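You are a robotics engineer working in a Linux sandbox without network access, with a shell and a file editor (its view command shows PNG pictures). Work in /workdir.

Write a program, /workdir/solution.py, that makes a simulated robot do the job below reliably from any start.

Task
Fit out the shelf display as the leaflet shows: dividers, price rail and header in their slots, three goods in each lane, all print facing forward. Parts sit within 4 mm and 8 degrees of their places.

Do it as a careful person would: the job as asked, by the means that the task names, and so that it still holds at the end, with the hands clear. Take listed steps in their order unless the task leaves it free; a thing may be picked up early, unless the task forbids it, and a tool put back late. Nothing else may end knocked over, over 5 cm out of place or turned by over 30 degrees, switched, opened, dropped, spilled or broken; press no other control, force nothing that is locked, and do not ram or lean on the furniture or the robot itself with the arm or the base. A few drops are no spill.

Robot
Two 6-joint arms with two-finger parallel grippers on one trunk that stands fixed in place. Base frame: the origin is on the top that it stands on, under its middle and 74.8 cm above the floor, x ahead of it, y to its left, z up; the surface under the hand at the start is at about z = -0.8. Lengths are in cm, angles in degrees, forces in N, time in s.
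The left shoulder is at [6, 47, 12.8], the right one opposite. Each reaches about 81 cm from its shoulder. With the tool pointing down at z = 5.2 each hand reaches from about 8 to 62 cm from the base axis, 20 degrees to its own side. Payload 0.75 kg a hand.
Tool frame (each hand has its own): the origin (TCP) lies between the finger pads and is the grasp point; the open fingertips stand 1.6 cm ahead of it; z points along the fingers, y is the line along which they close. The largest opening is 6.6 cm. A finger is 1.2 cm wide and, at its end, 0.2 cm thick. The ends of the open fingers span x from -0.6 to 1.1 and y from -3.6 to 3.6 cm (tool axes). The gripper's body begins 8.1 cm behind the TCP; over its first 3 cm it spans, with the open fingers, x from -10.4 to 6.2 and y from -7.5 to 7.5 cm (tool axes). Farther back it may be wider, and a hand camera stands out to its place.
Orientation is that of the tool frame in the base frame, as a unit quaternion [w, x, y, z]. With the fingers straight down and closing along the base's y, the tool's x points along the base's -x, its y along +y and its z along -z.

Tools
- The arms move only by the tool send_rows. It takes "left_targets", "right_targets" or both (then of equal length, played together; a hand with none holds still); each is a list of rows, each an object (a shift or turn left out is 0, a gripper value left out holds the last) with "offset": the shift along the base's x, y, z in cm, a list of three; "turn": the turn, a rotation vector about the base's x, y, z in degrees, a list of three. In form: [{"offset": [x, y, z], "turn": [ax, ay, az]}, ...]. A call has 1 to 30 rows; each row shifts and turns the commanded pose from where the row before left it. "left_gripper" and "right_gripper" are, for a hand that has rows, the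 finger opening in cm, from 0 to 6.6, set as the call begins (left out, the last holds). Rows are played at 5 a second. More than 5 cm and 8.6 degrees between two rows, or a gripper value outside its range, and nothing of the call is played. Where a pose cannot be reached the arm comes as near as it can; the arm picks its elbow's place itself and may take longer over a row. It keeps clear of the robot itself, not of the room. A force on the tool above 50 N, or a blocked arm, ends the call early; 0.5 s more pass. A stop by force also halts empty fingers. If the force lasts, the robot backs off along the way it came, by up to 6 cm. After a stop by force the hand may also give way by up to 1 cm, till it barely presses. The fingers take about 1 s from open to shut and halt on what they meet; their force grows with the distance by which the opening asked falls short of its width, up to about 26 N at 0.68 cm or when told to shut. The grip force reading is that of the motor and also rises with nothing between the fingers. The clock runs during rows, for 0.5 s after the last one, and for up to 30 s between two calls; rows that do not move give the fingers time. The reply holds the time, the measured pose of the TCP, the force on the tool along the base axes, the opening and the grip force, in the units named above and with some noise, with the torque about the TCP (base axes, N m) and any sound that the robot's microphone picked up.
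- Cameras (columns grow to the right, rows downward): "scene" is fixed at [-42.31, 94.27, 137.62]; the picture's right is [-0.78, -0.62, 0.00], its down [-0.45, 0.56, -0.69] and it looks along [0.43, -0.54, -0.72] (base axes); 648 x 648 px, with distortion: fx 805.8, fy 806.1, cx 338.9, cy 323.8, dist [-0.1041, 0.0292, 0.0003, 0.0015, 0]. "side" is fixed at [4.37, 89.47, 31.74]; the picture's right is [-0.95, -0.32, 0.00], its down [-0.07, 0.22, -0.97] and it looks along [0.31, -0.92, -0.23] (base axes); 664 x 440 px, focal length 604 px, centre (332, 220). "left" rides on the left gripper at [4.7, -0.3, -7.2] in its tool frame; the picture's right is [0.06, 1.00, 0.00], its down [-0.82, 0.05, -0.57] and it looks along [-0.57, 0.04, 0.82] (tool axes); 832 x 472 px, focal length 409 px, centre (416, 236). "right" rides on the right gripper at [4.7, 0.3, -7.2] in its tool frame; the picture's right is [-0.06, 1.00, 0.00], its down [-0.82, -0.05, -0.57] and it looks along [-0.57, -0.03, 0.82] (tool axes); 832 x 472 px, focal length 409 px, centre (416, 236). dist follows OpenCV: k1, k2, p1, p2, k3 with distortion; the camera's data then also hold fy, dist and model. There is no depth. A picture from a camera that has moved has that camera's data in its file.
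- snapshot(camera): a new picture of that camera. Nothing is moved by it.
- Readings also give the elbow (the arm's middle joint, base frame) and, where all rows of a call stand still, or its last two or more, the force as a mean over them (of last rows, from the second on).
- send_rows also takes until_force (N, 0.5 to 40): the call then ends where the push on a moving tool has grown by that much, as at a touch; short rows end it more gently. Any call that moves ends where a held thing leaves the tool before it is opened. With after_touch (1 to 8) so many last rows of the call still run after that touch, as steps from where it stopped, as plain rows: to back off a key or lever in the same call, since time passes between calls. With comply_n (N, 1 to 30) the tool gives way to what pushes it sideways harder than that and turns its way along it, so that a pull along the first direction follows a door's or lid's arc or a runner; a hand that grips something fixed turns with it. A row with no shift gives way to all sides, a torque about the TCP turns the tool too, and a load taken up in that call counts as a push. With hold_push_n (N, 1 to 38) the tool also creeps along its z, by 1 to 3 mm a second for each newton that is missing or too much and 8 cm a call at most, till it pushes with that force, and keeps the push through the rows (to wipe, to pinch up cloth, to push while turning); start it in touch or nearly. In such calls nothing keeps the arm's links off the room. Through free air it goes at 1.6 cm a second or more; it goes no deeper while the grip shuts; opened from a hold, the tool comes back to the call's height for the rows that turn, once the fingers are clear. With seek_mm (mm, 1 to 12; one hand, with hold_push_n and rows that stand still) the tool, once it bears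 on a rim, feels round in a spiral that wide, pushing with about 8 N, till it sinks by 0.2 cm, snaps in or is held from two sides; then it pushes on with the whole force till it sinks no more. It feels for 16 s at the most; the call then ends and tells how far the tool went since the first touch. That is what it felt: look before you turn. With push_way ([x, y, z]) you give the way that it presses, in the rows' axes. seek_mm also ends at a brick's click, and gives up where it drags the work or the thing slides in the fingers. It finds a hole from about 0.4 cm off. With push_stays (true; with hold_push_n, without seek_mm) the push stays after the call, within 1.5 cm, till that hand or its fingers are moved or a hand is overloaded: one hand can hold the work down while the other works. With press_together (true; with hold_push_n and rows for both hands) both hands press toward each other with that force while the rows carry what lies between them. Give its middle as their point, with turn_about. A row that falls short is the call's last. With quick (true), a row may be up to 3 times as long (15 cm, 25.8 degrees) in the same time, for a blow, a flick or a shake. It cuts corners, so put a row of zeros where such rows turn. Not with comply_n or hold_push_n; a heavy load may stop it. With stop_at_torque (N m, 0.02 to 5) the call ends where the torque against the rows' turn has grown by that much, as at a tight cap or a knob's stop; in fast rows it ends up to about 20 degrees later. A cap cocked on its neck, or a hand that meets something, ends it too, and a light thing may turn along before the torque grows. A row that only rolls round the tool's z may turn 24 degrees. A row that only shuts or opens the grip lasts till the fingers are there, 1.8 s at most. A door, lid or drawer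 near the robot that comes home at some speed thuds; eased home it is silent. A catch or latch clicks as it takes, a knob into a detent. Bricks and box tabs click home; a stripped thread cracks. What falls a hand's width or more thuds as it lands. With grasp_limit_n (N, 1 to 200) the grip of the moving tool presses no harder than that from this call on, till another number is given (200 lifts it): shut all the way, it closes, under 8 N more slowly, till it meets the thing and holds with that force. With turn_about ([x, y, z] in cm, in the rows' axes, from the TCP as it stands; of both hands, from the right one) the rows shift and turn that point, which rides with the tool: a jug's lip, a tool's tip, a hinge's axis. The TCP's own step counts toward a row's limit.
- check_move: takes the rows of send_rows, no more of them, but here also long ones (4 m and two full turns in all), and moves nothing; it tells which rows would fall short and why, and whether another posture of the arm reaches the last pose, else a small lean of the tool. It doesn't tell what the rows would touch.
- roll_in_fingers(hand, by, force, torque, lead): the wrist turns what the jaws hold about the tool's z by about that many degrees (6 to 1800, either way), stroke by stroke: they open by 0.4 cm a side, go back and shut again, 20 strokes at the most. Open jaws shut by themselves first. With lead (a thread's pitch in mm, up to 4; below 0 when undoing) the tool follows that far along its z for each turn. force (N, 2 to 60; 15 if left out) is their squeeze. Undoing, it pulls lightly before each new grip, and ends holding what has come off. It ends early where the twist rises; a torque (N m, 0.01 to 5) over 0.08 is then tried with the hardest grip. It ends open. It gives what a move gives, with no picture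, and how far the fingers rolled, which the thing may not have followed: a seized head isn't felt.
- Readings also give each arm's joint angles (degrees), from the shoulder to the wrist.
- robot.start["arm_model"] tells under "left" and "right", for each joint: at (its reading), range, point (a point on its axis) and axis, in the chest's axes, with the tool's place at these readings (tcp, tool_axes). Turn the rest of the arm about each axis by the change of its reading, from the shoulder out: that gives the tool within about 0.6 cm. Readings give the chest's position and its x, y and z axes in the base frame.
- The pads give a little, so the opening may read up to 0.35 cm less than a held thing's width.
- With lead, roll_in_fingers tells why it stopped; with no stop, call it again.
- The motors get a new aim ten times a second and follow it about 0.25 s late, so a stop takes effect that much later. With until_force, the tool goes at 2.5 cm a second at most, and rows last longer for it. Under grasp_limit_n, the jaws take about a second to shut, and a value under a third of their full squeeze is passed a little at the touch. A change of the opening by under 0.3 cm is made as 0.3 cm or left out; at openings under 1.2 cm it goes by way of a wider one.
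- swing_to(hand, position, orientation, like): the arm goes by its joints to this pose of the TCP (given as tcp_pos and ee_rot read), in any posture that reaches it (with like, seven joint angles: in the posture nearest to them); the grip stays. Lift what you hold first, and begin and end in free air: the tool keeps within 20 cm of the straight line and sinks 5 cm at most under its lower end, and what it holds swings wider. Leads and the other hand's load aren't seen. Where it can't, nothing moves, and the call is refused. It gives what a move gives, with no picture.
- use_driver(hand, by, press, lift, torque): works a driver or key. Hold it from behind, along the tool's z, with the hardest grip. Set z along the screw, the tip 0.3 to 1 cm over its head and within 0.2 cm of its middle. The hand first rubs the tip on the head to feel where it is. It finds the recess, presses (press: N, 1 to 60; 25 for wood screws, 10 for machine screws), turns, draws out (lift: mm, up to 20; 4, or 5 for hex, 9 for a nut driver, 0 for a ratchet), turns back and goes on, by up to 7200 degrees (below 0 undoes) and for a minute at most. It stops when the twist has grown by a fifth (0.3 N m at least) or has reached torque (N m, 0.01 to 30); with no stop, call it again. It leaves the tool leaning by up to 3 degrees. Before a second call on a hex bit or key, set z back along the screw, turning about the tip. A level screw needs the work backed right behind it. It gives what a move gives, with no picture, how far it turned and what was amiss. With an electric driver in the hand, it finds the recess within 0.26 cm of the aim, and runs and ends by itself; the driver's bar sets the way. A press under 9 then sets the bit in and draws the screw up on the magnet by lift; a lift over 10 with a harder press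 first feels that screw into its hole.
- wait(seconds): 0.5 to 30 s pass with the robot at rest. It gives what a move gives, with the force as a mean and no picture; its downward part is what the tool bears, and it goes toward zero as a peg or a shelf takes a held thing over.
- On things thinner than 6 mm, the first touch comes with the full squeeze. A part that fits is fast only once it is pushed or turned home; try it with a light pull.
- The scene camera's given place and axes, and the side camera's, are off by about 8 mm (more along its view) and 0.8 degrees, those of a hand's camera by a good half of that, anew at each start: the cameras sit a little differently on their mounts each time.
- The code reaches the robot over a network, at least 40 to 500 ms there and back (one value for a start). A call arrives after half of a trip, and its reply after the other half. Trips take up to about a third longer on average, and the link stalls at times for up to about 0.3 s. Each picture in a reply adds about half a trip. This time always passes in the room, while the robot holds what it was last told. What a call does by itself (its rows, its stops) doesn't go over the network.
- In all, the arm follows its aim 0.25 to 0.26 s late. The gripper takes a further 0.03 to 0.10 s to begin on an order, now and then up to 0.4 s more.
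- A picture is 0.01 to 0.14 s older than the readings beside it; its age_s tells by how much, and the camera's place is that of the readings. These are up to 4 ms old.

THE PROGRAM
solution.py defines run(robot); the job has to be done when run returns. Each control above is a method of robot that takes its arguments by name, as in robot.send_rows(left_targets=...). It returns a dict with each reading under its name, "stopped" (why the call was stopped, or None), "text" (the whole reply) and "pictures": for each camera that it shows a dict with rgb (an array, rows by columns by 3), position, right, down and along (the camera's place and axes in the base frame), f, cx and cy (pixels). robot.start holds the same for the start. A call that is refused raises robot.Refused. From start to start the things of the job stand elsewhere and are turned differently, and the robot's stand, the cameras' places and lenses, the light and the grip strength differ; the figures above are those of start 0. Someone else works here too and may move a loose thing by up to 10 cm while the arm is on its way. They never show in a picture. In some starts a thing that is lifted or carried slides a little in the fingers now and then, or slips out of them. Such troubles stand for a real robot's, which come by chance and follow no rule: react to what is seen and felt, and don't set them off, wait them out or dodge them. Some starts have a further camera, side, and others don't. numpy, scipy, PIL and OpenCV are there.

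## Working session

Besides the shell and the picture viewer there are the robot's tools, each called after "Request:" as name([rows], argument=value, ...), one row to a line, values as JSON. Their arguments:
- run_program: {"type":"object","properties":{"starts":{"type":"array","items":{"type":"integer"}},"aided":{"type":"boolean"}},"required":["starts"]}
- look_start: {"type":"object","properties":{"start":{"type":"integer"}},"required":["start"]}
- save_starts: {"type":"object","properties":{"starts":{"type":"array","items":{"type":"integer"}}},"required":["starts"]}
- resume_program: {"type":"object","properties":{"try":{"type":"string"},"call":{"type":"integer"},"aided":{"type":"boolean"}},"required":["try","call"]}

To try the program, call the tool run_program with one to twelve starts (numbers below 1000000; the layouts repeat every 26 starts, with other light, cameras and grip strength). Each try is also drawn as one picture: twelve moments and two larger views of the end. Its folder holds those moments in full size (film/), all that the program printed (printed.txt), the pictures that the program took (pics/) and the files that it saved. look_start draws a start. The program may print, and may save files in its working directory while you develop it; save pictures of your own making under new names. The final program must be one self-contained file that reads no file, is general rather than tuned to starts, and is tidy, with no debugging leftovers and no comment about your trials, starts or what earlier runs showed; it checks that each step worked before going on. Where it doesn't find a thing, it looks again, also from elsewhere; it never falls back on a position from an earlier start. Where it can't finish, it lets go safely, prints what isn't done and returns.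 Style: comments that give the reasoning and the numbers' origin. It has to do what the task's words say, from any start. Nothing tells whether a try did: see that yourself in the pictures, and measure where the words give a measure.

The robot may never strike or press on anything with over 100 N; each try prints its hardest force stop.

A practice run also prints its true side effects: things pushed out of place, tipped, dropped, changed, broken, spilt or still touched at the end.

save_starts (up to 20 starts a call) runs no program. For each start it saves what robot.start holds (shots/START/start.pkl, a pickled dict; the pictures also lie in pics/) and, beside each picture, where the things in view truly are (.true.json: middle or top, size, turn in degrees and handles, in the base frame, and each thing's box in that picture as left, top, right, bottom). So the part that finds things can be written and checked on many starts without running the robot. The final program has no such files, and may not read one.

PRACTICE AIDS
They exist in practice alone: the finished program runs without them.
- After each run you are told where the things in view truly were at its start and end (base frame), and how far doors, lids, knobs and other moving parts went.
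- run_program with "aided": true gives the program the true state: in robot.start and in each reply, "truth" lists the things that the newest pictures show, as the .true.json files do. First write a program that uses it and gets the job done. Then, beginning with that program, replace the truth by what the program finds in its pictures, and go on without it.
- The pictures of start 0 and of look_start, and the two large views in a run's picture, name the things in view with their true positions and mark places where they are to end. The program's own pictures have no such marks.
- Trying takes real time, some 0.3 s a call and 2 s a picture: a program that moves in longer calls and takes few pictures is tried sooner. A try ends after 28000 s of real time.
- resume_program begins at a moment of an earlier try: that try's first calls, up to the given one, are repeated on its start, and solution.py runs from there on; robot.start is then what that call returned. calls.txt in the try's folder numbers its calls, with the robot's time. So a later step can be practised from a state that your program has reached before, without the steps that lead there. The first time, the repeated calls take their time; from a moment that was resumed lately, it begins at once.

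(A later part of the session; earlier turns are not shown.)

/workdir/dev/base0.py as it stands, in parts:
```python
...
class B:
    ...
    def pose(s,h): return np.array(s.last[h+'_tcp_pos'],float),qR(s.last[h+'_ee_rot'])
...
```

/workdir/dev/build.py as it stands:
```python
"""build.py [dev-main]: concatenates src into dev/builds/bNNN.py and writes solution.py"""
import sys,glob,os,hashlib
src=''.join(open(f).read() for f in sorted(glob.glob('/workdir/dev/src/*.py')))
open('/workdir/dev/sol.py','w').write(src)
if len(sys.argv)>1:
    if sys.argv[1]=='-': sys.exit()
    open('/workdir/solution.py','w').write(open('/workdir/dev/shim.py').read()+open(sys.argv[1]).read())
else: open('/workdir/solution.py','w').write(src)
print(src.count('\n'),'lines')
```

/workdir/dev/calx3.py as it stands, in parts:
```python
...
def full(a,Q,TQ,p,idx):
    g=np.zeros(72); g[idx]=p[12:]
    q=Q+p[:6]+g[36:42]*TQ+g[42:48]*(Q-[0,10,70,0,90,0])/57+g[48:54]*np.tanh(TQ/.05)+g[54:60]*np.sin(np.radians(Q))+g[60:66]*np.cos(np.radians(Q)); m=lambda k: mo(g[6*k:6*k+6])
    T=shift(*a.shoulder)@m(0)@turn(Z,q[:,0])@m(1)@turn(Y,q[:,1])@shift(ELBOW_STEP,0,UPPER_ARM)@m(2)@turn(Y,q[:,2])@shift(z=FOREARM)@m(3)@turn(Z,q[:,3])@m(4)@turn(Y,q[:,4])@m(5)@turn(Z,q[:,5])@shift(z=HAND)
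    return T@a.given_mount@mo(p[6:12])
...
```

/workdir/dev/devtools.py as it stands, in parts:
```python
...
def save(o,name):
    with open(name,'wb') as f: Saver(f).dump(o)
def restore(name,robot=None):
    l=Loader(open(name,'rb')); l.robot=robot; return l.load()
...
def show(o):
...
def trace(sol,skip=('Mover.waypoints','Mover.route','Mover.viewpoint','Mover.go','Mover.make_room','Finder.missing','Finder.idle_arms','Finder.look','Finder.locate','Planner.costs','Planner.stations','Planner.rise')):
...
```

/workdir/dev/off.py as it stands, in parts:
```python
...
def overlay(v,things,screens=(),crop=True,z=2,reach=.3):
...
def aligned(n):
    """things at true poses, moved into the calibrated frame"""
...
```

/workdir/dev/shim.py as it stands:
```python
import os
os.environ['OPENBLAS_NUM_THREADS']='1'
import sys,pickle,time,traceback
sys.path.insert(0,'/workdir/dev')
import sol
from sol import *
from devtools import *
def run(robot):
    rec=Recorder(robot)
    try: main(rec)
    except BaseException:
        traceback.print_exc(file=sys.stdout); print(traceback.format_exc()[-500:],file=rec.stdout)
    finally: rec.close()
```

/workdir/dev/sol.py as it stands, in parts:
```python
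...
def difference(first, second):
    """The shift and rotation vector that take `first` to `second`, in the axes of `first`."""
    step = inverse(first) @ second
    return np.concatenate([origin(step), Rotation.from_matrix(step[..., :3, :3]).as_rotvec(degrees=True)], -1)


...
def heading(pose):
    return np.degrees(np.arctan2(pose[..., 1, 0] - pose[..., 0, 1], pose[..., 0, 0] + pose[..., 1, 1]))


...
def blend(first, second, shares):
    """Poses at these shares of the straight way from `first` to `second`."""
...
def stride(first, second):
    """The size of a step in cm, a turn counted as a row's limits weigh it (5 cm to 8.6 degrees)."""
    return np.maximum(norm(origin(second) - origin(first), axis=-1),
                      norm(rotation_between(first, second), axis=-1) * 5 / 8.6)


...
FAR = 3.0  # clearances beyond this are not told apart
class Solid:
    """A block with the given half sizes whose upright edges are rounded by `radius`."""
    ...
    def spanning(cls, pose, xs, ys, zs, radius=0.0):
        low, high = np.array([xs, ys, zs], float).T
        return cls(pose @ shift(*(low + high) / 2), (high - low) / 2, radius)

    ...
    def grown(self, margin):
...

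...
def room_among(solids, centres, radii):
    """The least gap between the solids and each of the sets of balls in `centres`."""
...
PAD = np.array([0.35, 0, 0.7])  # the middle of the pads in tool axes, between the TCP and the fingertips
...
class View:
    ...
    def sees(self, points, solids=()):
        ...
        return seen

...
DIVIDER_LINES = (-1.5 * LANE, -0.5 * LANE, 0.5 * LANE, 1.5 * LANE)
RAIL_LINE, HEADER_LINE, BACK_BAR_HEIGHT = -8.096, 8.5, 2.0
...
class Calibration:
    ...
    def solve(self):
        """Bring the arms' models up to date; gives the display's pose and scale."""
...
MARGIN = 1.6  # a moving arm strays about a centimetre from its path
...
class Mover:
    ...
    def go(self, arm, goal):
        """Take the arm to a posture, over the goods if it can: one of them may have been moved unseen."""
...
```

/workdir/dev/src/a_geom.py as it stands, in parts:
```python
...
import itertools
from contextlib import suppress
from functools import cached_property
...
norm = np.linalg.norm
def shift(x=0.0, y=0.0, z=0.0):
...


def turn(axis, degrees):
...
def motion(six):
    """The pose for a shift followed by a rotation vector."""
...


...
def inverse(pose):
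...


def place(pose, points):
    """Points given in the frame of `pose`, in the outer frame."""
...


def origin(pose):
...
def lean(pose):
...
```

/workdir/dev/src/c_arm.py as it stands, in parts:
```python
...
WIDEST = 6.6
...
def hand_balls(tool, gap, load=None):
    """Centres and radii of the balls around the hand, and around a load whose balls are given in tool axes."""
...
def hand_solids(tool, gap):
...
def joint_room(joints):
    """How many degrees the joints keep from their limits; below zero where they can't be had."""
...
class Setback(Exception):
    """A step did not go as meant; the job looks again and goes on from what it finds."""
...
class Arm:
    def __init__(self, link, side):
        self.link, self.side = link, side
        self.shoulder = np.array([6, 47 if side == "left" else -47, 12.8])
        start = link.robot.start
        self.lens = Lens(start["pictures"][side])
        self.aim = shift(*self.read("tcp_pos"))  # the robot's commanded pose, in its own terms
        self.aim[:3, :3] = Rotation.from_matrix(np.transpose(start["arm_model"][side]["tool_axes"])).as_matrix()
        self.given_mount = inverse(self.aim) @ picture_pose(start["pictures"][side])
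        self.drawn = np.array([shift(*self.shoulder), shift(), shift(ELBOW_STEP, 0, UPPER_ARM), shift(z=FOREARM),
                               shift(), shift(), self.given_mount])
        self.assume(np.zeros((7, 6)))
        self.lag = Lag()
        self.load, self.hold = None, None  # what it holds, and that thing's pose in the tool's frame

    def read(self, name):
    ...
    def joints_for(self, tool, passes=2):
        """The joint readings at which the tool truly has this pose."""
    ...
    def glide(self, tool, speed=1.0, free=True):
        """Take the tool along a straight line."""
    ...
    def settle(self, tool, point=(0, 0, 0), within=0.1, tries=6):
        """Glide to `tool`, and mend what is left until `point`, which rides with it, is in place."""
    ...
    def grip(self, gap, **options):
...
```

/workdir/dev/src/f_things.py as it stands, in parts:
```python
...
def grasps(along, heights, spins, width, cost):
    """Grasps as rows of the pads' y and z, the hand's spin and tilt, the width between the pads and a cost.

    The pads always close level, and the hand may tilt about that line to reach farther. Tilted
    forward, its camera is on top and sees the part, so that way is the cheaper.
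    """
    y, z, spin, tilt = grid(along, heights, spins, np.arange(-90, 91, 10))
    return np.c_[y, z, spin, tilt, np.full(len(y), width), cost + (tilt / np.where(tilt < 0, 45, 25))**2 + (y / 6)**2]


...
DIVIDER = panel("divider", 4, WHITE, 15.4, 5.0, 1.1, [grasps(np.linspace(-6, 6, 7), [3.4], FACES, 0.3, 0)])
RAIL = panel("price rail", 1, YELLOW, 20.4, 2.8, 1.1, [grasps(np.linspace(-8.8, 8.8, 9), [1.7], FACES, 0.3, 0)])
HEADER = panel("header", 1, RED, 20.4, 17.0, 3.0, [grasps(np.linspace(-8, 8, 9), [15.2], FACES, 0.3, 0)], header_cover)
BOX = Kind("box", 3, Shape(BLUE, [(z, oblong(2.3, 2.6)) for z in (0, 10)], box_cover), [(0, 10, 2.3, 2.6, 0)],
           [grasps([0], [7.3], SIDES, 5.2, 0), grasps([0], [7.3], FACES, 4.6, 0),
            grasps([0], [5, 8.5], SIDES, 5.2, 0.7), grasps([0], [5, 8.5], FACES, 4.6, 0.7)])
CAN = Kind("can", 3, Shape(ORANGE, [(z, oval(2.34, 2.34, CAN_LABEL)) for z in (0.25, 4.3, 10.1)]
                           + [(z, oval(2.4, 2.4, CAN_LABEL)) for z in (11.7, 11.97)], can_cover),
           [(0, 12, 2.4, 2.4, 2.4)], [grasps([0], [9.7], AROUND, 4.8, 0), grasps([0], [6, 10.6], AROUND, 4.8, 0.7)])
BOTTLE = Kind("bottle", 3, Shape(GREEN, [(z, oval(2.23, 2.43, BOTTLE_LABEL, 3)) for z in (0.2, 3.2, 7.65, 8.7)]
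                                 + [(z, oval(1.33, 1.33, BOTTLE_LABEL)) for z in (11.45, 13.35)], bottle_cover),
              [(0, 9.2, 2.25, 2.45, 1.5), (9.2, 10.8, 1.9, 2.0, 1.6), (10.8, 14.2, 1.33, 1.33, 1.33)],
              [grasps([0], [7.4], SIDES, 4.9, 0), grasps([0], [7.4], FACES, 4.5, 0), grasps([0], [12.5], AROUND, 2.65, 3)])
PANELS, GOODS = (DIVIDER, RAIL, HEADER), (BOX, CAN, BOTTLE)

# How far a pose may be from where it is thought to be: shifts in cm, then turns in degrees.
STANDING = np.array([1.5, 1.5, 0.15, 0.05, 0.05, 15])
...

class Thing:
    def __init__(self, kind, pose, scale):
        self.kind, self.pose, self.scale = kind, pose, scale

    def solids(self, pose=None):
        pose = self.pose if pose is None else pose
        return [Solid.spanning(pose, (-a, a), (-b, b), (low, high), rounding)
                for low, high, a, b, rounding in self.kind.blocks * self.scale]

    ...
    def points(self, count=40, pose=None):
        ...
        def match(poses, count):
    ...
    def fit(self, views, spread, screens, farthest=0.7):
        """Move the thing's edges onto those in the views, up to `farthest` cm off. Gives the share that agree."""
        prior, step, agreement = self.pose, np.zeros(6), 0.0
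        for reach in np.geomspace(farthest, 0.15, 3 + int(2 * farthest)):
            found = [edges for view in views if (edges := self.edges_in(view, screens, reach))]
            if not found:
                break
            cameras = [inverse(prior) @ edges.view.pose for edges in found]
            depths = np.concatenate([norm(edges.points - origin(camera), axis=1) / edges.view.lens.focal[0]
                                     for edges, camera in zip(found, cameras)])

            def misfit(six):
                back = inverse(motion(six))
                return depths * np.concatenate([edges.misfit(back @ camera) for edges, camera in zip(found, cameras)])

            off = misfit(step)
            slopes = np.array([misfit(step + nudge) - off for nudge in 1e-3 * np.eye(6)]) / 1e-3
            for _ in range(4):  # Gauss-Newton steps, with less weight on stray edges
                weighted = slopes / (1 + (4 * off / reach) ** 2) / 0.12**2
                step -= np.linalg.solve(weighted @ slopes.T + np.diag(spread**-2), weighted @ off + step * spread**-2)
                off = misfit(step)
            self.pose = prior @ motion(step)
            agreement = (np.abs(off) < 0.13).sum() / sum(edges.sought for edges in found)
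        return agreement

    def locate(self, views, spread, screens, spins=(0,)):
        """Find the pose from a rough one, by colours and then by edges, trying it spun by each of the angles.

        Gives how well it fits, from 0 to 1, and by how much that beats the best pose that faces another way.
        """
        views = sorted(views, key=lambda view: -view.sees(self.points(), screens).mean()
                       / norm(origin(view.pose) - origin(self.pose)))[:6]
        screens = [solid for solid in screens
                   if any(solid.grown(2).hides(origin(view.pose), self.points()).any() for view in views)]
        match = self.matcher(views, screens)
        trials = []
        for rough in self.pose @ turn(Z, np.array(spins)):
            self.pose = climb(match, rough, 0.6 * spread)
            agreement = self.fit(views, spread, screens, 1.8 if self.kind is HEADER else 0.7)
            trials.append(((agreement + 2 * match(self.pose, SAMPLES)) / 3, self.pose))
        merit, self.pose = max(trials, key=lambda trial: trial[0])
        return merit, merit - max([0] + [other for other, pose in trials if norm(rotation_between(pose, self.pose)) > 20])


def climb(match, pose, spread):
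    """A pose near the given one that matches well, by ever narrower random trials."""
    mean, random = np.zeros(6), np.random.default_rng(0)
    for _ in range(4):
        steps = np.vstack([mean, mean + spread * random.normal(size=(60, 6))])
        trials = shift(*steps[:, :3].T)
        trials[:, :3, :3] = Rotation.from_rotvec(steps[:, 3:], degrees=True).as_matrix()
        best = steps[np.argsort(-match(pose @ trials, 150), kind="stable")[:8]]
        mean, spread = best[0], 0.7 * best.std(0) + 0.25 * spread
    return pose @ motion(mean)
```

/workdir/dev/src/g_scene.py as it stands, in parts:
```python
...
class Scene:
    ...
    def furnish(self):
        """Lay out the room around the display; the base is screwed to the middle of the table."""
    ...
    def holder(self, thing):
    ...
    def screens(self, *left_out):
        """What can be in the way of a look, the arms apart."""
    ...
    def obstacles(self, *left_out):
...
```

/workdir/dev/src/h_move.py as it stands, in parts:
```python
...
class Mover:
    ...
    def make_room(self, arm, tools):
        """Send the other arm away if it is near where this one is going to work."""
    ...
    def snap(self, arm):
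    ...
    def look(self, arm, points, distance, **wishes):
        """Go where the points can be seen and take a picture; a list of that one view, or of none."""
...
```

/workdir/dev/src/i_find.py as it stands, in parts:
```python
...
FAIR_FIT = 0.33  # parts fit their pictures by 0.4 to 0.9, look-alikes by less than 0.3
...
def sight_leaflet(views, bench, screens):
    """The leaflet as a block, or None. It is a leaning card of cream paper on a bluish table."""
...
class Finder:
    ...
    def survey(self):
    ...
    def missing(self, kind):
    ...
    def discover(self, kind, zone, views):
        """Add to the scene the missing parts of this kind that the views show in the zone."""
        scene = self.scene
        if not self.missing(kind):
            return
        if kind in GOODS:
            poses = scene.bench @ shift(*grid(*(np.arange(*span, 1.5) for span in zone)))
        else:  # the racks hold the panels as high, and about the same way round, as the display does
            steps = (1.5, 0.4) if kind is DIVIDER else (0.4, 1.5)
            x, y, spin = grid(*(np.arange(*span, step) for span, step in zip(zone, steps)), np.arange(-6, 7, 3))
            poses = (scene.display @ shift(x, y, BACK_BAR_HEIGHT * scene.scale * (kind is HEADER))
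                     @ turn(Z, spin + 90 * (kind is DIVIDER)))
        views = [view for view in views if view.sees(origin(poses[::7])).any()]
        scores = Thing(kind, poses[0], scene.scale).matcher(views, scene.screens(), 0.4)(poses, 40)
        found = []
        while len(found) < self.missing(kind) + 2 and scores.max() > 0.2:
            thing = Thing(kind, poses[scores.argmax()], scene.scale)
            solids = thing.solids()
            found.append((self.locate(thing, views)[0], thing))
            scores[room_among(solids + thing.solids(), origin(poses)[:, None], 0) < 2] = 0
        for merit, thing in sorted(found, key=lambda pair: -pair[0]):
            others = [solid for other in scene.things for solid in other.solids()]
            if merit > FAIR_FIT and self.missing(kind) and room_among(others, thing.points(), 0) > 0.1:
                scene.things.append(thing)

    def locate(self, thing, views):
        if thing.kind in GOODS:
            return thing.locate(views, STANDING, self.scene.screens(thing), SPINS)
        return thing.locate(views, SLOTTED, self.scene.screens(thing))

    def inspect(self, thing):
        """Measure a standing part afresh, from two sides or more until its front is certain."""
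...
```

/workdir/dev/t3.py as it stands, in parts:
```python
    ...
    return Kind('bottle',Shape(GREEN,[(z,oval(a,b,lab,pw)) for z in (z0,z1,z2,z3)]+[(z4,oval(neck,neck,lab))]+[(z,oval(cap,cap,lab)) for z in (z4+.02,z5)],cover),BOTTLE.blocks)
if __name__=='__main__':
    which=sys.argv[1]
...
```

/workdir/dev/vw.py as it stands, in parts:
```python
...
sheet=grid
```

```bash
cd /workdir/dev; python - <<'E'
p='src/i_find.py'; s=open(p).read()
a=s.index("        found = []\n        while len(found)"); b=s.index("    def locate(self")
s=s[:a]+'''        for _ in range(self.missing(kind) + 3):
            taken = [solid for thing in scene.things for solid in thing.solids()]
            scores[room_among(taken, origin(poses)[:, None], 0) < 2] = 0
            if not self.missing(kind) or scores.max() < 0.2:
                break
            thing = Thing(kind, poses[scores.argmax()], scene.scale)
            scores[room_among(thing.solids(), origin(poses)[:, None], 0) < 1] = 0
            if self.locate(thing, views)[0] > FAIR_FIT and room_among(taken, thing.points(), 0) > 0.1:
                scene.things.append(thing)

'''+s[b:]
open(p,'w').write(s)
p='src/f_things.py'; s=open(p).read()
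s=s.replace('''    The pads always close level, and the hand may tilt about that line to reach farther. Tilted
    forward, its camera is on top and sees the part, so that way is the cheaper.
''','''    The hand tilts about the line along which the pads close, so they stay flat on the part.
''').replace("cost + (tilt / np.where(tilt < 0, 45, 25))**2 + (y / 6)**2","cost + (y / 6)**2")
a=s.index("# How far a pose may be"); b=s.index("class Thing")
s=s[:a]+'''# How far a pose may be from where it is thought to be. Each row is a likely step: a shift, then a turn.
STANDING = np.diag([1.5, 1.5, 0.15, 0.05, 0.05, 15])
SLOTTED = np.diag([1, 1, 0.2, 0.2, 1, 5])
MEASURED = np.diag([0.3, 0.3, 0.05, 0.05, 0.1, 1])


def held(hold):
    """The same for a part in the fingers, which can slide and swivel between the pads but do little else."""
    pads = inverse(hold) @ shift(*PAD)
    axes = pads[:3, :3].T
    steps = np.block([[axes, 0 * axes], [np.radians(np.cross(origin(pads), axes)), axes]])
    return np.diag([0.7, 0.15, 0.7, 0.7, 7, 1.5]) @ steps


'''+s[b:]
s=s.replace("back = inverse(motion(six))","back = inverse(motion(six @ spread))")
s=s.replace("step -= np.linalg.solve(weighted @ slopes.T + np.diag(spread**-2), weighted @ off + step * spread**-2)","step -= np.linalg.solve(weighted @ slopes.T + np.eye(6), weighted @ off + step)")
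s=s.replace("self.pose = prior @ motion(step)","self.pose = prior @ motion(step @ spread)")
s=s.replace("climb(match, rough, 0.6 * spread)","climb(match, rough, spread)")
a=s.index("def climb(")
s=s[:a]+'''def climb(match, pose, spread):
    """A pose near the given one that matches well, by ever narrower random trials."""
    mean, width, random = np.zeros(6), 0.6, np.random.default_rng(0)
    for _ in range(4):
        steps = np.vstack([mean, mean + width * random.normal(size=(60, 6))])
        trials = shift(*(steps @ spread)[:, :3].T)
        trials[:, :3, :3] = Rotation.from_rotvec((steps @ spread)[:, 3:], degrees=True).as_matrix()
        best = steps[np.argsort(0.002 * (steps**2).sum(1) - match(pose @ trials, 150))[:8]]
        mean, width = best[0], 0.7 * best.std(0) + 0.25 * width
    return pose @ motion(mean @ spread)
'''
open(p,'w').write(s)
E
cat > src/j_plan.py <<'E'


# ---------------------------------------------------------------------------
# Choosing grips. Where no one grip serves both for taking a part and for putting
# it in place, goods are set down and taken anew, and panels change hands in the air.
# ---------------------------------------------------------------------------

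RISES = np.array([0, 4.5, 8, 12, 17.0])  # out of a slot, over a divider, and at last over all goods
BACK_OFF = 5.5  # takes the fingertips well clear of a panel

Grip = namedtuple("Grip", "arm grasp width cost")  # `grasp` is the tool's pose in the part's frame
Plan = namedtuple("Plan", "cost first station second", defaults=(np.inf, None, None, None))


def posture_costs(arm, tools, required, solids, gaps, strict=True):
    """What each column of tool poses costs the arm; infinite unless the first `required` poses can be had."""
    joints = arm.joints_for(tools, passes=1)
    reach = joint_room(joints)
    usable = np.flatnonzero((reach[:required] > 3 * strict).all(0))
    room = np.full(tools.shape[1], -1.0)
    if len(usable):
        room[usable] = arm.room(joints[:2, usable], solids, gaps[usable]).min(0) + 0.25 * (not strict)
    # Tilted with its camera on top, the hand still sees what it takes, so that way is the cheaper.
    tilt = (180 - lean(tools[0])) / np.where(tools[0, :, Z, X] > 0, 50, 28)
    costs = tilt**2 + 0.3 / np.maximum(room, 0.05) + 4 / np.maximum(reach[0], 1) + 0.6 * (reach < 2).sum(0)
    return np.where(room > 0.05, costs, np.inf)


class Planner:
    def __init__(self, scene):
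        self.scene, self.random = scene, np.random.default_rng(1)

    def costs(self, thing, grips, poses, in_air=False, strict=True):
        """What it costs to take or leave the thing with each grip, at one pose or at one for each."""
        scene, costs = self.scene, np.full(len(grips), np.inf)
        arms, grasps, widths, _ = map(np.array, zip(*grips))
        tools = poses @ grasps
        for arm in scene.arms:
            own = (arms == arm) & (in_air | (np.abs(tools[:, Z, Y]) < 0.15))
            if own.any() and in_air:
                costs[own] = posture_costs(arm, tools[own] @ shift(z=-np.array([[0], [BACK_OFF]])), 2,
                                           [solid.grown(MARGIN) for solid in scene.obstacles(thing) + scene.goods_layer],
                                           widths[own] + 4)
            elif own.any():
                costs[own] = posture_costs(arm, shift(z=RISES[:, None]) @ tools[own], 2 if thing.kind is HEADER else 3,
                                           scene.obstacles(thing), widths[own] + 0.8, strict)
        return costs

    def plan(self, thing, goal):
        """The cheapest way to get the thing to `goal`, from where it stands or as it is held."""
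        every = [Grip(arm, *each) for arm in self.scene.arms for each in zip(*thing.grasps())]
        own = np.array([grip.cost for grip in every])
        # A panel goes into its slots best from an upright hand at its middle.
        care = 3 if thing.kind in PANELS else 1
        leaving = care * (own + self.costs(thing, every, goal))
        if holder := self.scene.holder(thing):
            firsts, taking = [holder.grip_used._replace(grasp=inverse(holder.hold))], np.zeros(1)
            direct = care * (firsts[0].cost + self.costs(thing, firsts, goal, strict=False))
        else:
            firsts, taking = every, own + self.costs(thing, every, thing.pose)
            direct = taking + leaving
        best = Plan(direct.min(), firsts[direct.argmin()])
        if best.cost > taking.min() + leaving.min() + RELAY_COST:
            best = min(best, self.relay(thing, firsts, taking, every, leaving), key=lambda plan: plan.cost)
        return best

    def relay(self, thing, firsts, taking, seconds, leaving):
        """The cheapest of many random ways to change from one of the first grips to one of the second."""
        in_air, count = thing.kind in PANELS, 2500
        rows, columns = (np.argsort(costs)[:min(80, np.isfinite(costs).sum())] for costs in (taking, leaving))
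        firsts, seconds = [firsts[k] for k in rows], [seconds[k] for k in columns]
        pairs = taking[rows, None] + leaving[columns]
        if in_air:
            arms, grasps, _, _ = map(np.array, zip(*seconds))
            balls = hand_balls(grasps, 3.0)
            for row, first in zip(pairs, firsts):
                row[(arms == first.arm) | (room_among(hand_solids(first.grasp, 3.0), *balls) < 0.8)] = np.inf
        if not np.isfinite(pairs).any():
            return Plan()
        odds = np.exp((pairs.min() - pairs.ravel()) / 1.5)
        row, column = np.divmod(self.random.choice(pairs.size, count, p=odds / odds.sum()), len(seconds))
        stations, costs = self.stations(thing, count)
        costs += RELAY_COST + pairs[row, column]
        for grips, chosen in ((firsts, row), (seconds, column)):
            if (alive := np.isfinite(costs)).any():
                costs[alive] += 0.5 * self.costs(thing, [grips[k] for k in chosen[alive]], stations[alive], in_air)
        for k in np.argsort(costs)[:np.isfinite(costs).sum()]:
            plan = Plan(costs[k], firsts[row[k]], stations[k], seconds[column[k]])
            if not in_air or arms_apart(plan):
                return plan
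        return Plan()

    def stations(self, thing, count):
        """Random poses for changing grips, and their costs: free spots of the table, or the air over it."""
        scene, uniform = self.scene, self.random.uniform
        if thing.kind in PANELS:
            poses = (scene.bench @ shift(uniform(-18, 4, count), uniform(-22, 26, count), uniform(18, 30, count))
                     @ turn(Z, uniform(0, 360, count)) @ turn(X, uniform(-35, 35, count)))
            balls = thing.balls(np.eye(4))
            room = room_among(scene.obstacles(thing) + scene.goods_layer, place(poses, balls[:, :3]), balls[:, 3])
            return poses, np.where(room > MARGIN + 0.5, (lean(poses) / 40)**2, np.inf)
        spots = scene.bench @ shift(uniform(-30, 12, 4 * count), uniform(-40, 30, 4 * count))
        room = room_among(scene.screens(thing), place(spots, [[0, 0, 1], [0, 0, 8], [0, 0, 15]]), 3.5 + 1.5)
        best = np.argsort(-room)[:count]
        poses = spots[best] @ turn(Z, uniform(0, 360, count))
        way = norm(origin(poses) - origin(scene.bench), axis=-1)
        return poses, np.where(room[best] > 0, way / 30 - room[best] / FAR + 1, np.inf)


def arms_apart(plan):
    giver, taker = plan.first.arm, plan.second.arm
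    joints = [grip.arm.joints_for(plan.station @ grip.grasp @ shift(z=-np.array([0, BACK_OFF]))) for grip in plan[1::2]]
    return all(taker.room(joints[1], giver.solids(posture, 3.0), 3.0).min() > 0.7 for posture in joints[0])
E
sed -i 's/^BACK_OFF = 5.5.*/&\nRELAY_COST = 3.0  # as much as a hand tilted by 60 degrees at both ends/' src/j_plan.py
sed -i 's/^from contextlib import suppress/from collections import namedtuple\n&/' src/a_geom.py
python build.py -
cat > t13.py <<'E'
from off import *
import sys
def offline(n):
    D,s,views,things,G=aligned(n)
    arms=[next(v.arm for v in views if v.arm.side==k) for k in('left','right')]
    scene=Scene(arms); scene.display,scene.scale=D,s; scene.furnish(); scene.things=things
    for thing in things:
        if thing.kind in PANELS:
            length = thing.kind.blocks[0, 3] * thing.scale - 0.6
            scene.fittings.append(Solid.spanning(thing.pose, (-2.2, 2.2), (-length, length), (-4, -0.15)))
    scene.fittings.append(sight_leaflet(views,scene.bench,scene.screens())); scene.unexplored=[]
    return scene
def steps(scene):
    D,s=scene.display,scene.scale
    S=[(DIVIDER,shift(0,y*s)@turn(Z,90)) for y in DIVIDER_LINES]+[(RAIL,shift(RAIL_LINE*s))]
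    S+=[(k,shift(x*s,y*s)) for x in(5.13,0,-5.13) for k,y in((BOX,-6.6),(BOTTLE,6.6),(CAN,0))]+[(HEADER,shift(HEADER_LINE*s,0,2*s))]
    return [(k,D@P) for k,P in S]
def g(x,P):
    if x is None: return ''
    T=P@x.grasp; return '%s y%.1f z%.1f t%.0f'%(x.arm.side[0],*place(x.grasp,[PAD])[0,1:],(180-lean(T))*np.sign(T[2,0]))
if __name__=='__main__':
  for n in map(int,sys.argv[1:]):
    scene=offline(n); pl=Planner(scene); print(n,show(scene.display),scene.scale)
    for k,goal in steps(scene):
        t0=time.process_time(); t=min((t for t in scene.things if t.kind is k and not hasattr(t,'done')),key=lambda t:norm(origin(t.pose)-origin(goal)))
        p=pl.plan(t,goal); print('  ',k.name,'%.1f'%p.cost,g(p.first,t.pose),show(inverse(scene.bench)@p.station) if p.second else '',g(p.second,goal),'%.1fs'%(time.process_time()-t0))
        t.pose=goal; t.done=1
E
python t13.py 0 9 17 >o1 & python t13.py 7 21 18 >o2; wait; cat o1 o2
```

```text
0 <34.12 1.26 0.88 h2.9 l0.0> 1.016388162182898
   divider inf l y-6.1 z3.5 t90   0.2s
   divider 2.8 l y0.0 z3.5 t30   0.0s
   divider 1.0 l y0.0 z3.5 t-0   0.0s
   divider 0.9 l y0.0 z3.5 t-0   0.0s
   price rail 8.3 l y6.7 z1.7 t50 <-11.12 -0.82 21.65 h-57.1 l15.6> r y0.0 z1.7 t-0 0.1s
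   box 0.8 r y0.0 z7.4 t20   0.0s
   bottle 4.6 r y0.0 z7.5 t0 <-18.44 1.85 0.00 h35.9 l0.0> l y0.0 z7.5 t-10 0.2s
   can 1.4 l y0.0 z9.9 t30   0.2s
   box 2.7 r y0.0 z7.4 t-20   0.0s
   bottle 3.1 r y0.0 z7.5 t40   0.1s
   can 2.0 r y0.0 z9.9 t20   0.2s
   box 1.2 r y0.0 z7.4 t10   0.0s
   bottle 2.5 r y0.0 z7.5 t40   0.1s
   can 2.0 r y0.0 z9.9 t-20   0.2s
   header 4.8 l y0.0 z15.4 t50   0.0s
9 <33.73 -0.01 1.34 h3.9 l0.0> 1.01547599945369
   divider 7.2 l y4.1 z3.5 t40 <-6.68 -0.96 21.32 h40.7 l15.9> r y-4.1 z3.5 t-0 0.3s
   divider 5.5 l y2.0 z3.5 t-20   0.3s
   divider 1.0 l y0.0 z3.5 t0   0.0s
   divider 0.9 l y0.0 z3.5 t0   0.0s
   price rail 10.0 l y6.7 z1.7 t50 <-8.35 -7.74 21.40 h-10.1 l10.3> r y0.0 z1.7 t-0 0.1s
   box 0.8 r y0.0 z7.4 t20   0.0s
   bottle 2.3 l y0.0 z7.5 t0   0.1s
   can 1.6 r y0.0 z9.9 t20   0.1s
   box 0.6 r y0.0 z7.4 t10   0.0s
   bottle 4.7 r y0.0 z7.5 t-10 <-18.40 -0.61 0.00 h-109.4 l0.0> l y0.0 z7.5 t-10 0.2s
   can 4.4 r y0.0 z9.9 t40   0.2s
   box 0.6 r y0.0 z7.4 t10   0.0s
   bottle 1.9 r y0.0 z7.5 t30   0.1s
   can 1.7 r y0.0 z9.9 t20   0.2s
   header 4.8 l y0.0 z15.4 t50   0.0s
17 <32.23 -12.10 1.35 h-13.0 l0.0> 0.9610941002169707
   divider 6.7 l y3.8 z3.3 t50 <-6.54 17.82 23.65 h14.1 l14.2> r y-1.9 z3.3 t10 0.3s
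   divider 6.7 l y5.8 z3.3 t30 <-9.21 16.91 21.00 h19.9 l4.2> r y-1.9 z3.3 t20 0.3s
   divider 5.6 l y1.9 z3.3 t40   0.3s
   divider 3.2 l y0.0 z3.3 t10   0.0s
   price rail 10.0 l y8.5 z1.6 t40 <-7.49 6.70 20.24 h54.6 l2.8> r y0.0 z1.6 t-0 0.1s
   box 0.5 r y0.0 z7.0 t0   0.0s
   bottle 0.6 r y0.0 z7.1 t10   0.1s
   can 0.4 r y0.0 z9.3 t0   0.2s
   box 1.5 r y0.0 z7.0 t30   0.0s
   bottle 0.6 r y0.0 z7.1 t10   0.1s
   can 1.9 r y0.0 z9.3 t10   0.2s
   box 0.6 r y0.0 z7.0 t10   0.0s
   bottle 1.3 r y0.0 z7.1 t-0   0.1s
   can 1.9 r y0.0 z9.3 t20   0.2s
   header 8.1 l y1.9 z14.6 t50 <-15.09 13.80 21.51 h-12.2 l10.4> r y-1.9 z14.6 t30 0.3s
7 <29.30 -0.41 1.47 h14.0 l0.0> 0.9840438297611116
   divider 7.1 l y5.9 z3.3 t30 <-2.84 -8.68 19.05 h-13.2 l7.4> r y-3.9 z3.3 t-0 0.2s
   divider 3.9 l y0.0 z3.3 t20   0.0s
   divider 1.0 l y0.0 z3.3 t-0   0.0s
   divider 0.9 l y0.0 z3.3 t0   0.0s
   price rail 10.9 l y-8.7 z1.7 t30 <-11.56 -1.88 19.19 h122.6 l3.8> r y0.0 z1.7 t10 0.1s
   box 2.1 r y0.0 z7.2 t-10   0.0s
   bottle 2.2 r y0.0 z7.3 t20   0.1s
   can 1.2 r y0.0 z9.5 t20   0.2s
   box 0.6 r y0.0 z7.2 t10   0.1s
   bottle 1.6 r y0.0 z7.3 t20   0.1s
   can 1.7 r y0.0 z9.5 t20   0.2s
   box 0.6 r y0.0 z7.2 t10   0.1s
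   bottle 1.3 r y0.0 z7.3 t10   0.1s
   can 2.2 r y0.0 z9.5 t-20   0.2s
   header 2.8 l y2.0 z15.0 t30   0.1s
21 <37.36 -5.79 1.17 h-4.9 l0.0> 1.0382863999499103
   divider 6.4 l y6.2 z3.5 t20 <-17.65 3.49 22.02 h-30.8 l1.6> r y-2.1 z3.5 t20 0.3s
   divider 7.3 l y6.2 z3.5 t30 <-17.21 8.28 20.73 h38.6 l9.5> r y-4.2 z3.5 t-0 0.3s
   divider 3.1 l y0.0 z3.5 t30   0.0s
   divider 1.5 l y0.0 z3.5 t-10   0.0s
   price rail 8.5 l y6.9 z1.8 t50 <-8.74 -4.53 23.60 h4.6 l6.9> r y0.0 z1.8 t-0 0.1s
   box 0.5 r y0.0 z7.6 t-0   0.0s
   bottle 2.1 r y0.0 z7.7 t20   0.1s
   can 1.1 r y0.0 z10.1 t20   0.2s
   box 0.8 r y0.0 z7.6 t-10   0.0s
   bottle 2.0 r y0.0 z7.7 t30   0.0s
   can 1.7 r y0.0 z10.1 t20   0.2s
   box 4.2 r y0.0 z8.8 t10   0.2s
   bottle 1.6 r y0.0 z7.7 t20   0.1s
   can 1.4 r y0.0 z10.1 t10   0.2s
   header 9.4 l y2.1 z15.8 t40 <-17.10 15.41 22.77 h-21.1 l2.2> r y-4.2 z15.8 t40 0.3s
18 <36.74 2.34 1.40 h8.2 l0.0> 0.9545653190022542
   divider 11.4 l y3.8 z3.2 t40 <-10.90 -10.77 21.50 h29.6 l12.3> r y-5.7 z3.2 t-10 0.3s
   divider 2.8 l y0.0 z3.2 t30   0.0s
   divider 1.1 l y0.0 z3.2 t-0   0.0s
   divider 0.9 l y0.0 z3.2 t-0   0.0s
   price rail 10.3 l y8.4 z1.6 t40 <-12.37 1.16 19.32 h1.7 l8.5> r y0.0 z1.6 t-0 0.1s
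   box 1.9 r y0.0 z7.0 t10   0.0s
   bottle 0.5 l y0.0 z7.1 t10   0.1s
   can 2.3 r y0.0 z9.3 t30   0.1s
   box 0.9 r y0.0 z7.0 t20   0.0s
   bottle 4.7 r y0.0 z7.1 t20 <-17.97 0.43 0.00 h-33.0 l0.0> l y0.0 z7.1 t10 0.2s
   can 2.8 r y0.0 z9.3 t-20   0.2s
   box 0.6 r y0.0 z7.0 t10   0.0s
   bottle 2.5 r y0.0 z7.1 t30   0.1s
   can 2.1 r y0.0 z9.3 t-20   0.2s
   header 3.8 l y1.9 z14.5 t40   0.0s
```

```bash
cd /workdir/dev; cat > src/k_work.py <<'E'


# ---------------------------------------------------------------------------
# Handling the parts.
# ---------------------------------------------------------------------------

SQUEEZE = {True: 200, False: 15}


class Worker:
    def __init__(self, scene, mover):
        self.scene, self.mover = scene, mover

    def overhead(self, arm, tool):
        """The tool pose straight above `tool` that clears the goods, or the highest that the arm can have."""
        scene, tools = self.scene, shift(z=np.arange(1, 19.0)) @ tool
        joints = arm.joints_for(tools)
        load = None if arm.load is None else arm.load.balls(arm.hold)
        rooms = arm.room(np.nan_to_num(joints), scene.obstacles(arm.load), arm.gap)
        possible = np.cumprod((joint_room(joints) > 0) & (rooms > min(rooms[0], 1) - 0.4)).sum()
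        clear = arm.room(np.nan_to_num(joints), scene.goods_layer + scene.screens(arm.load)[len(scene.robot):], arm.gap, load)
        return tools[max(min(possible - 1, (clear < min(MARGIN, clear.max())).sum()), 0)]

    def come_over(self, arm, tool):
        top = self.overhead(arm, tool)
        self.mover.make_room(arm, blend(tool, top, [0, 0.5, 1]))
        self.mover.go(arm, arm.joints_for(top))

    def rise(self, arm):
        """Lift the hand straight up, slowly as long as it is among other things."""
        start, top = arm.tool, self.overhead(arm, arm.tool)
        if stride(start, top) > 5:
            arm.glide(shift(z=4) @ start, 0.6, free=False)
        arm.glide(top, 1.5, free=False)

    def close_on(self, thing, grip):
        arm = grip.arm
        arm.grip(0, grasp_limit_n=SQUEEZE[thing.kind in PANELS])
        if abs(arm.gap - grip.width + 0.15) > 0.55:
            raise Setback(f"the fingers closed to {arm.gap:.1f} cm on a {thing.kind.name} {grip.width:.1f} cm wide")
        arm.load, arm.hold, arm.grip_used = thing, inverse(grip.grasp), grip

    def last_look(self, arm, thing, spread):
        """Check from just before the thing that it is still there; this also cancels the arm's own error."""
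        view, screens, known = self.mover.snap(arm), self.scene.screens(thing), thing.pose
        if view.sees(thing.points(), screens).mean() > 0.2:
            merit, _ = thing.locate([view], spread, screens)
            if merit < 0.1 or norm(origin(thing.pose) - origin(known)) > 0.9:
                thing.pose = known
                raise Setback(f"a {thing.kind.name} has moved")

    def pick(self, thing, grip):
        arm = grip.arm
        if arm.gap < WIDEST - 0.2:
            arm.grip(WIDEST)
        tool = thing.pose @ grip.grasp
        self.come_over(arm, tool)
        height = thing.points(200)[:, Z].max() + 3.5 - origin(tool)[Z]
        if origin(arm.tool)[Z] > origin(tool)[Z] + height + 1:
            arm.glide(shift(z=height) @ tool, 1.5)
        self.last_look(arm, thing, MEASURED)
        tool = thing.pose @ grip.grasp
        if grip.width + 1.7 < WIDEST - 0.3:
            arm.grip(grip.width + 1.7)
        arm.settle(shift(z=min(height - 1, origin(arm.tool)[Z] - origin(tool)[Z])) @ tool, within=0.2)
        arm.settle(tool)
        self.close_on(thing, grip)
        self.rise(arm)

    def release(self, arm):
        gap = arm.grip_used.width + (1.3 if arm.load.kind in PANELS else 0.7)
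        arm.load = None
        arm.grip(gap)

    def hand_over(self, thing, plan):
        giver, taker = plan.first.arm, plan.second.arm
        tool = plan.station @ inverse(giver.hold)
        self.mover.make_room(giver, tool[None])
        self.mover.go(giver, giver.joints_for(tool))
        views = [self.mover.snap(giver)] + self.watch(giver, thing.points(), [])
        self.measure_hold(giver, views)
        self.mover.go(taker, taker.joints_for(thing.pose @ plan.second.grasp @ shift(z=-BACK_OFF)))
        self.last_look(taker, thing, MEASURED)
        taker.grip(2.0)
        taker.settle(thing.pose @ plan.second.grasp)
        self.close_on(thing, plan.second)
        self.release(giver)
        giver.glide(giver.tool @ shift(z=-BACK_OFF), 0.8, free=False)

    def watch(self, arm, points, tools):
        """Have the other hand look at the arm's load, from where it won't be in the way of these tool poses."""
        thing, other = arm.load, self.scene.other(arm)
        keep_off = [solid for tool in tools for solid in arm.solids(arm.joints_for(tool))]
        front = heading(thing.pose) + 180
        if thing.kind is DIVIDER and (other.shoulder - origin(thing.pose)) @ thing.pose[:3, X] > 0:
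            front += 180
        for spread in (50, 180):
            if views := self.mover.look(other, points, (17, 36), elevation=(15, 60), azimuth=(front - spread, front + spread),
                                        subject=thing, keep_off=keep_off):
                return views
        return []

    def measure_hold(self, arm, views):
        thing = arm.load
        merit, _ = thing.locate(views, held(arm.hold), self.scene.screens(thing))
        if merit > 0.2:
            arm.hold = inverse(arm.tool) @ thing.pose
        thing.pose = arm.tool @ arm.hold

    def set_down(self, arm, goal, ahead):
        thing, other = arm.load, self.scene.other(arm)
        entry = goal @ shift(-ahead, 0, 7.5)
        self.come_over(arm, goal @ shift(-ahead) @ inverse(arm.hold))
        arm.glide(entry @ inverse(arm.hold), 1.5)
        watching = self.watch(arm, np.vstack([thing.points(20), thing.points(20, goal)]),
                              [goal @ inverse(arm.hold), self.overhead(arm, goal @ inverse(arm.hold))])
        self.measure_hold(arm, [self.mover.snap(arm)] + watching)
        arm.glide(goal @ shift(-0.1 * ahead, 0, 3.6) @ inverse(arm.hold))
        for height in (3.4, 0.5):
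            arm.settle(goal @ shift(z=height) @ inverse(arm.hold), origin(arm.hold), 0.12)
        self.measure_hold(arm, [self.mover.snap(each) for each in [arm, other][:1 + len(watching)]])
        arm.settle(goal @ shift(z=0.5) @ inverse(arm.hold), origin(arm.hold), 0.12)
        arm.glide(goal @ shift(z=-0.15) @ inverse(arm.hold), 0.3, free=False)
        self.release(arm)
        thing.pose = goal
        self.rise(arm)
E
python - <<'E'
p='src/c_arm.py'; s=open(p).read()
s=s.replace("self.load, self.hold = None, None  # what it holds, and that thing's pose in the tool's frame","self.load = self.hold = self.grip_used = None  # what it holds, that thing's pose in the tool's frame, and how")
open(p,'w').write(s)
E
cat > m_a.py <<'E'
from t13 import steps,g
def main(robot):
    trace(sol)
    scene,mover,finder=restore('/workdir/runs/014_start0/survey.pkl',robot); scene.arms[0].link.reading=robot.start
    planner=Planner(scene); worker=Worker(scene,mover)
    k,goal=steps(scene)[2]
    t=min((t for t in scene.things if t.kind is k),key=lambda t:norm(origin(t.pose)-origin(goal)))
    finder.inspect(t); p=planner.plan(t,goal); arm=p.first.arm
    worker.pick(t,p.first); print(arm.link.reading['text'])
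    worker.come_over(arm,goal@inverse(arm.hold))
    arm.settle(goal@shift(z=2.0)@inverse(arm.hold),origin(arm.hold))
    pts=np.vstack([t.points(10),place(goal,[[0,y,z] for y in(-7.7,-6,-4,4,6,7.7) for z in(.2,2)])])
    V=worker.watch(arm,pts,[goal@inverse(arm.hold)])+[mover.snap(arm)]
    worker.measure_hold(arm,V); print(difference(inverse(p.first.grasp),arm.hold))
    save((scene,mover,finder,planner,worker,V,goal),'a.pkl'); print('CK',robot.n)
E
python build.py m_a.py
```

```text
1696 lines
```

Request:
resume_program(try="014_start0", call=69, aided=true)

```text
start 0: the program ran to its end; ended at 270 s after 23 calls; force stops 0; side effects: sd divider is still touched; picture: runs/015_start0/film.png
truly, at the start (base frame, cm): shelf divider middle [27.4, 35.6, 2.8], turned 2.0 degrees; shelf divider middle [27.6, 31.5, 2.8], turned 2.0 degrees; shelf divider middle [27.8, 27.5, 2.8], turned 2.0 degrees; shelf divider middle [27.9, 23.4, 2.8], turned 2.0 degrees; price rail middle [40.2, 30.0, 1.7], turned -88.0 degrees; header board middle [45.1, 30.2, 10.0], turned -88.0 degrees; dish soap bottle middle [27.2, -20.2, 6.4], turned -115.0 degrees; dish soap bottle middle [32.2, -32.2, 6.4], turned 24.0 degrees; dish soap bottle middle [43.3, -13.8, 6.4], turned 9.0 degrees; scouring powder can middle [43.0, -21.8, 5.3], turned -60.0 degrees; scouring powder can middle [43.3, -29.5, 5.3], turned -99.0 degrees; scouring powder can middle [22.7, -10.4, 5.3], turned -38.0 degrees; soap pad box middle [17.2, -26.7, 4.3], turned 131.0 degrees; soap pad box middle [16.7, 4.7, 4.3], turned -42.0 degrees; soap pad box middle [55.8, -31.1, 4.3], turned 20.0 degrees; leaflet middle [59.5, 1.6, 12.2], turned -90.0 degrees
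truly, at the end (base frame, cm): shelf divider middle [27.4, 35.6, 2.8], turned 2.0 degrees; shelf divider middle [27.6, 31.5, 2.8], turned 2.0 degrees; shelf divider middle [27.8, 27.5, 2.8], turned 2.0 degrees; shelf divider middle [34.5, 4.1, 4.8], turned 3.0 degrees; price rail middle [40.2, 30.0, 1.7], turned -88.0 degrees; header board middle [45.1, 30.2, 10.0], turned -88.0 degrees; dish soap bottle middle [27.2, -20.2, 6.4], turned -115.0 degrees; dish soap bottle middle [32.2, -32.2, 6.4], turned 24.0 degrees; dish soap bottle middle [43.3, -13.8, 6.4], turned 9.0 degrees; scouring powder can middle [43.0, -21.8, 5.3], turned -60.0 degrees; scouring powder can middle [43.3, -29.5, 5.3], turned -99.0 degrees; scouring powder can middle [22.7, -10.4, 5.3], turned -38.0 degrees; soap pad box middle [17.2, -26.7, 4.3], turned 131.0 degrees; soap pad box middle [16.7, 4.7, 4.3], turned -42.0 degrees; soap pad box middle [55.8, -31.1, 4.3], turned 20.0 degrees; leaflet middle [59.5, 1.6, 12.2], turned -90.0 degrees
```

```bash
cd /workdir; cat > dev/o.sh <<'E'
#!/bin/bash
# o.sh RUN : print trace
sed -E 's/ #\([0-9, ]*\)//g' /workdir/runs/$1/out.txt | cut -c1-${2:-170}
E
chmod +x dev/o.sh; ls runs | tail -2; dev/o.sh 015_start0 250; ls runs/015_start0/own
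cat > dev/pv.py <<'E'
import sys,glob,cv2
sys.path.insert(0,'/workdir/dev')
from vw import sheet
F=[glob.glob(f'/workdir/runs/{sys.argv[1]}/own/{int(n):03d}_*')[0] for n in sys.argv[2:]]
sheet([cv2.imread(f)[...,::-1] for f in F],'a',1 if len(F)<2 else 2 if len(F)<7 else 3,1 if len(F)<3 else .8 if len(F)<7 else .6,labels=[f.split('/')[-1] for f in F])
E
```

```text
014_start3
015_start0
   0-2     look left [18,34] -> [002_left] 
   2-4     look left [18,34] -> [004_left] 
   4-4     locate divider<27.45 23.88 0.95 h92.8 l0.7> [002_left,004_left] [35] -> [0.884,0.884] <27.43 23.79 0.92 h92.7 l0.1> 
   0-4    inspect divider<27.45 23.88 0.95 h92.8 l0.7> -> None 
   4-4    plan divider<27.43 23.79 0.92 h92.7 l0.1> <33.93 4.55 0.89 h92.7 l0.0> -> [0.972,[left,<0.00 0.35 4.15 h0.0 l180.0>,0.305,0.000],None,None] 
   4-4      overhead left <27.08 23.76 5.08 h28.7 l179.9> -> <27.08 23.76 14.08 h28.7 l179.9> 
   4-7     come_over left <27.08 23.76 5.08 h28.7 l179.9> -> None 
   8-9      snap left -> 009_left 
   9-9      locate divider<27.43 23.79 0.92 h92.7 l0.1> [009_left] [35] -> [0.851,0.851] <27.28 23.76 0.88 h92.8 l0.2> 
   8-9     last_look left divider<27.43 23.79 0.92 h92.7 l0.1> -> None 
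  12-13    close_on divider<27.28 23.76 0.88 h92.8 l0.2> [left,<0.00 0.35 4.15 h0.0 l180.0>,0.305,0.000] -> None 
  13-13     overhead left <26.94 23.67 4.98 h40.1 l179.9> -> <26.94 23.67 8.98 h40.1 l179.9> 
  13-14    rise left -> None 
   4-14   pick divider<27.43 23.79 0.92 h92.7 l0.1> [left,<0.00 0.35 4.15 h0.0 l180.0>,0.305,0.000] -> None 
t: 247.4
left_tcp_pos: [26.85, 23.07, 9.09]
left_ee_rot: [0.031, 0.995, 0.096, -0.023]
left_force: [0.9, -0.2, -2.6]
left_mean force: [0.34, 0.31, -2.47]
left_moment: [-0.07, 0.0, -0.05]
left_finger_gap: 0.2
left_grasp_force: 25.6
left_joint angles: [46.2, -2.3, 0.0, 120.1, 4.9, 61.0, -125.1]
left_elbow: [9.31, 43.59, 43.0]
right_tcp_pos: [45.65, -40.06, 32.78]
right_ee_rot: [0.089, -0.085, 0.992, 0.009]
right_force: [2.3, 1.0, 0.0]
right_mean force: [1.98, 0.54, -0.07]
right_moment: [-0.02, -0.04, -0.03]
right_finger_gap: 6.6
right_grasp_force: 0.1
right_joint angles: [9.8, 5.0, 0.0, 65.0, 0.2, 99.8, 0.0]
right_elbow: [14.41, -45.47, 42.18]
left joints allow a turn about the tool's z of: [50.0, -300.0]
chest position: [-0.01, -0.0, 12.79]
chest axes: [[1.0, 0.0, 0.0], [0.0, 1.0, 0.0], [0.0, 0.0, 1.0]]
  14-14    overhead left <33.59 4.53 5.04 h0.0 l180.0> -> <33.59 4.53 21.04 h0.0 l180.0> 
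  14-16   come_over left <33.59 4.53 5.04 h0.0 l180.0> -> None 
  20-22    look right [17,36] -> [022_right] 
  20-22   watch left [<33.59 4.53 5.04 h0.0 l180.0>] -> [022_right] 
  22-23   snap left -> 023_left 
  23-23    locate divider<33.98 4.51 2.85 h92.8 l0.2> [022_right,023_left] [35] -> [0.594,0.594] <34.14 4.52 2.91 h92.8 l1.0> 
  23-23   measure_hold left [022_right,023_left] -> None 
[ 0.   -0.16  0.06 -0.92 -0.14 -0.02]
CK 23
calls 23 t 268.8 real 29 cpu 1
002_left.png
004_left.png
009_left.png
022_right.png
023_left.png
```

```bash
cd /workdir/dev; cat > t14.py <<'E'
from off import *
scene,mover,finder,planner,worker,V,goal=restore('../runs/015_start0/a.pkl'); t=scene.arms[0].load
ims=[v.rgb for v in V]+[overlay(v,[t],scene.screens(t),crop=False,z=1) for v in V]
sheet(ims,'a',2)
E
python t14.py
```

```text
(no output)
```

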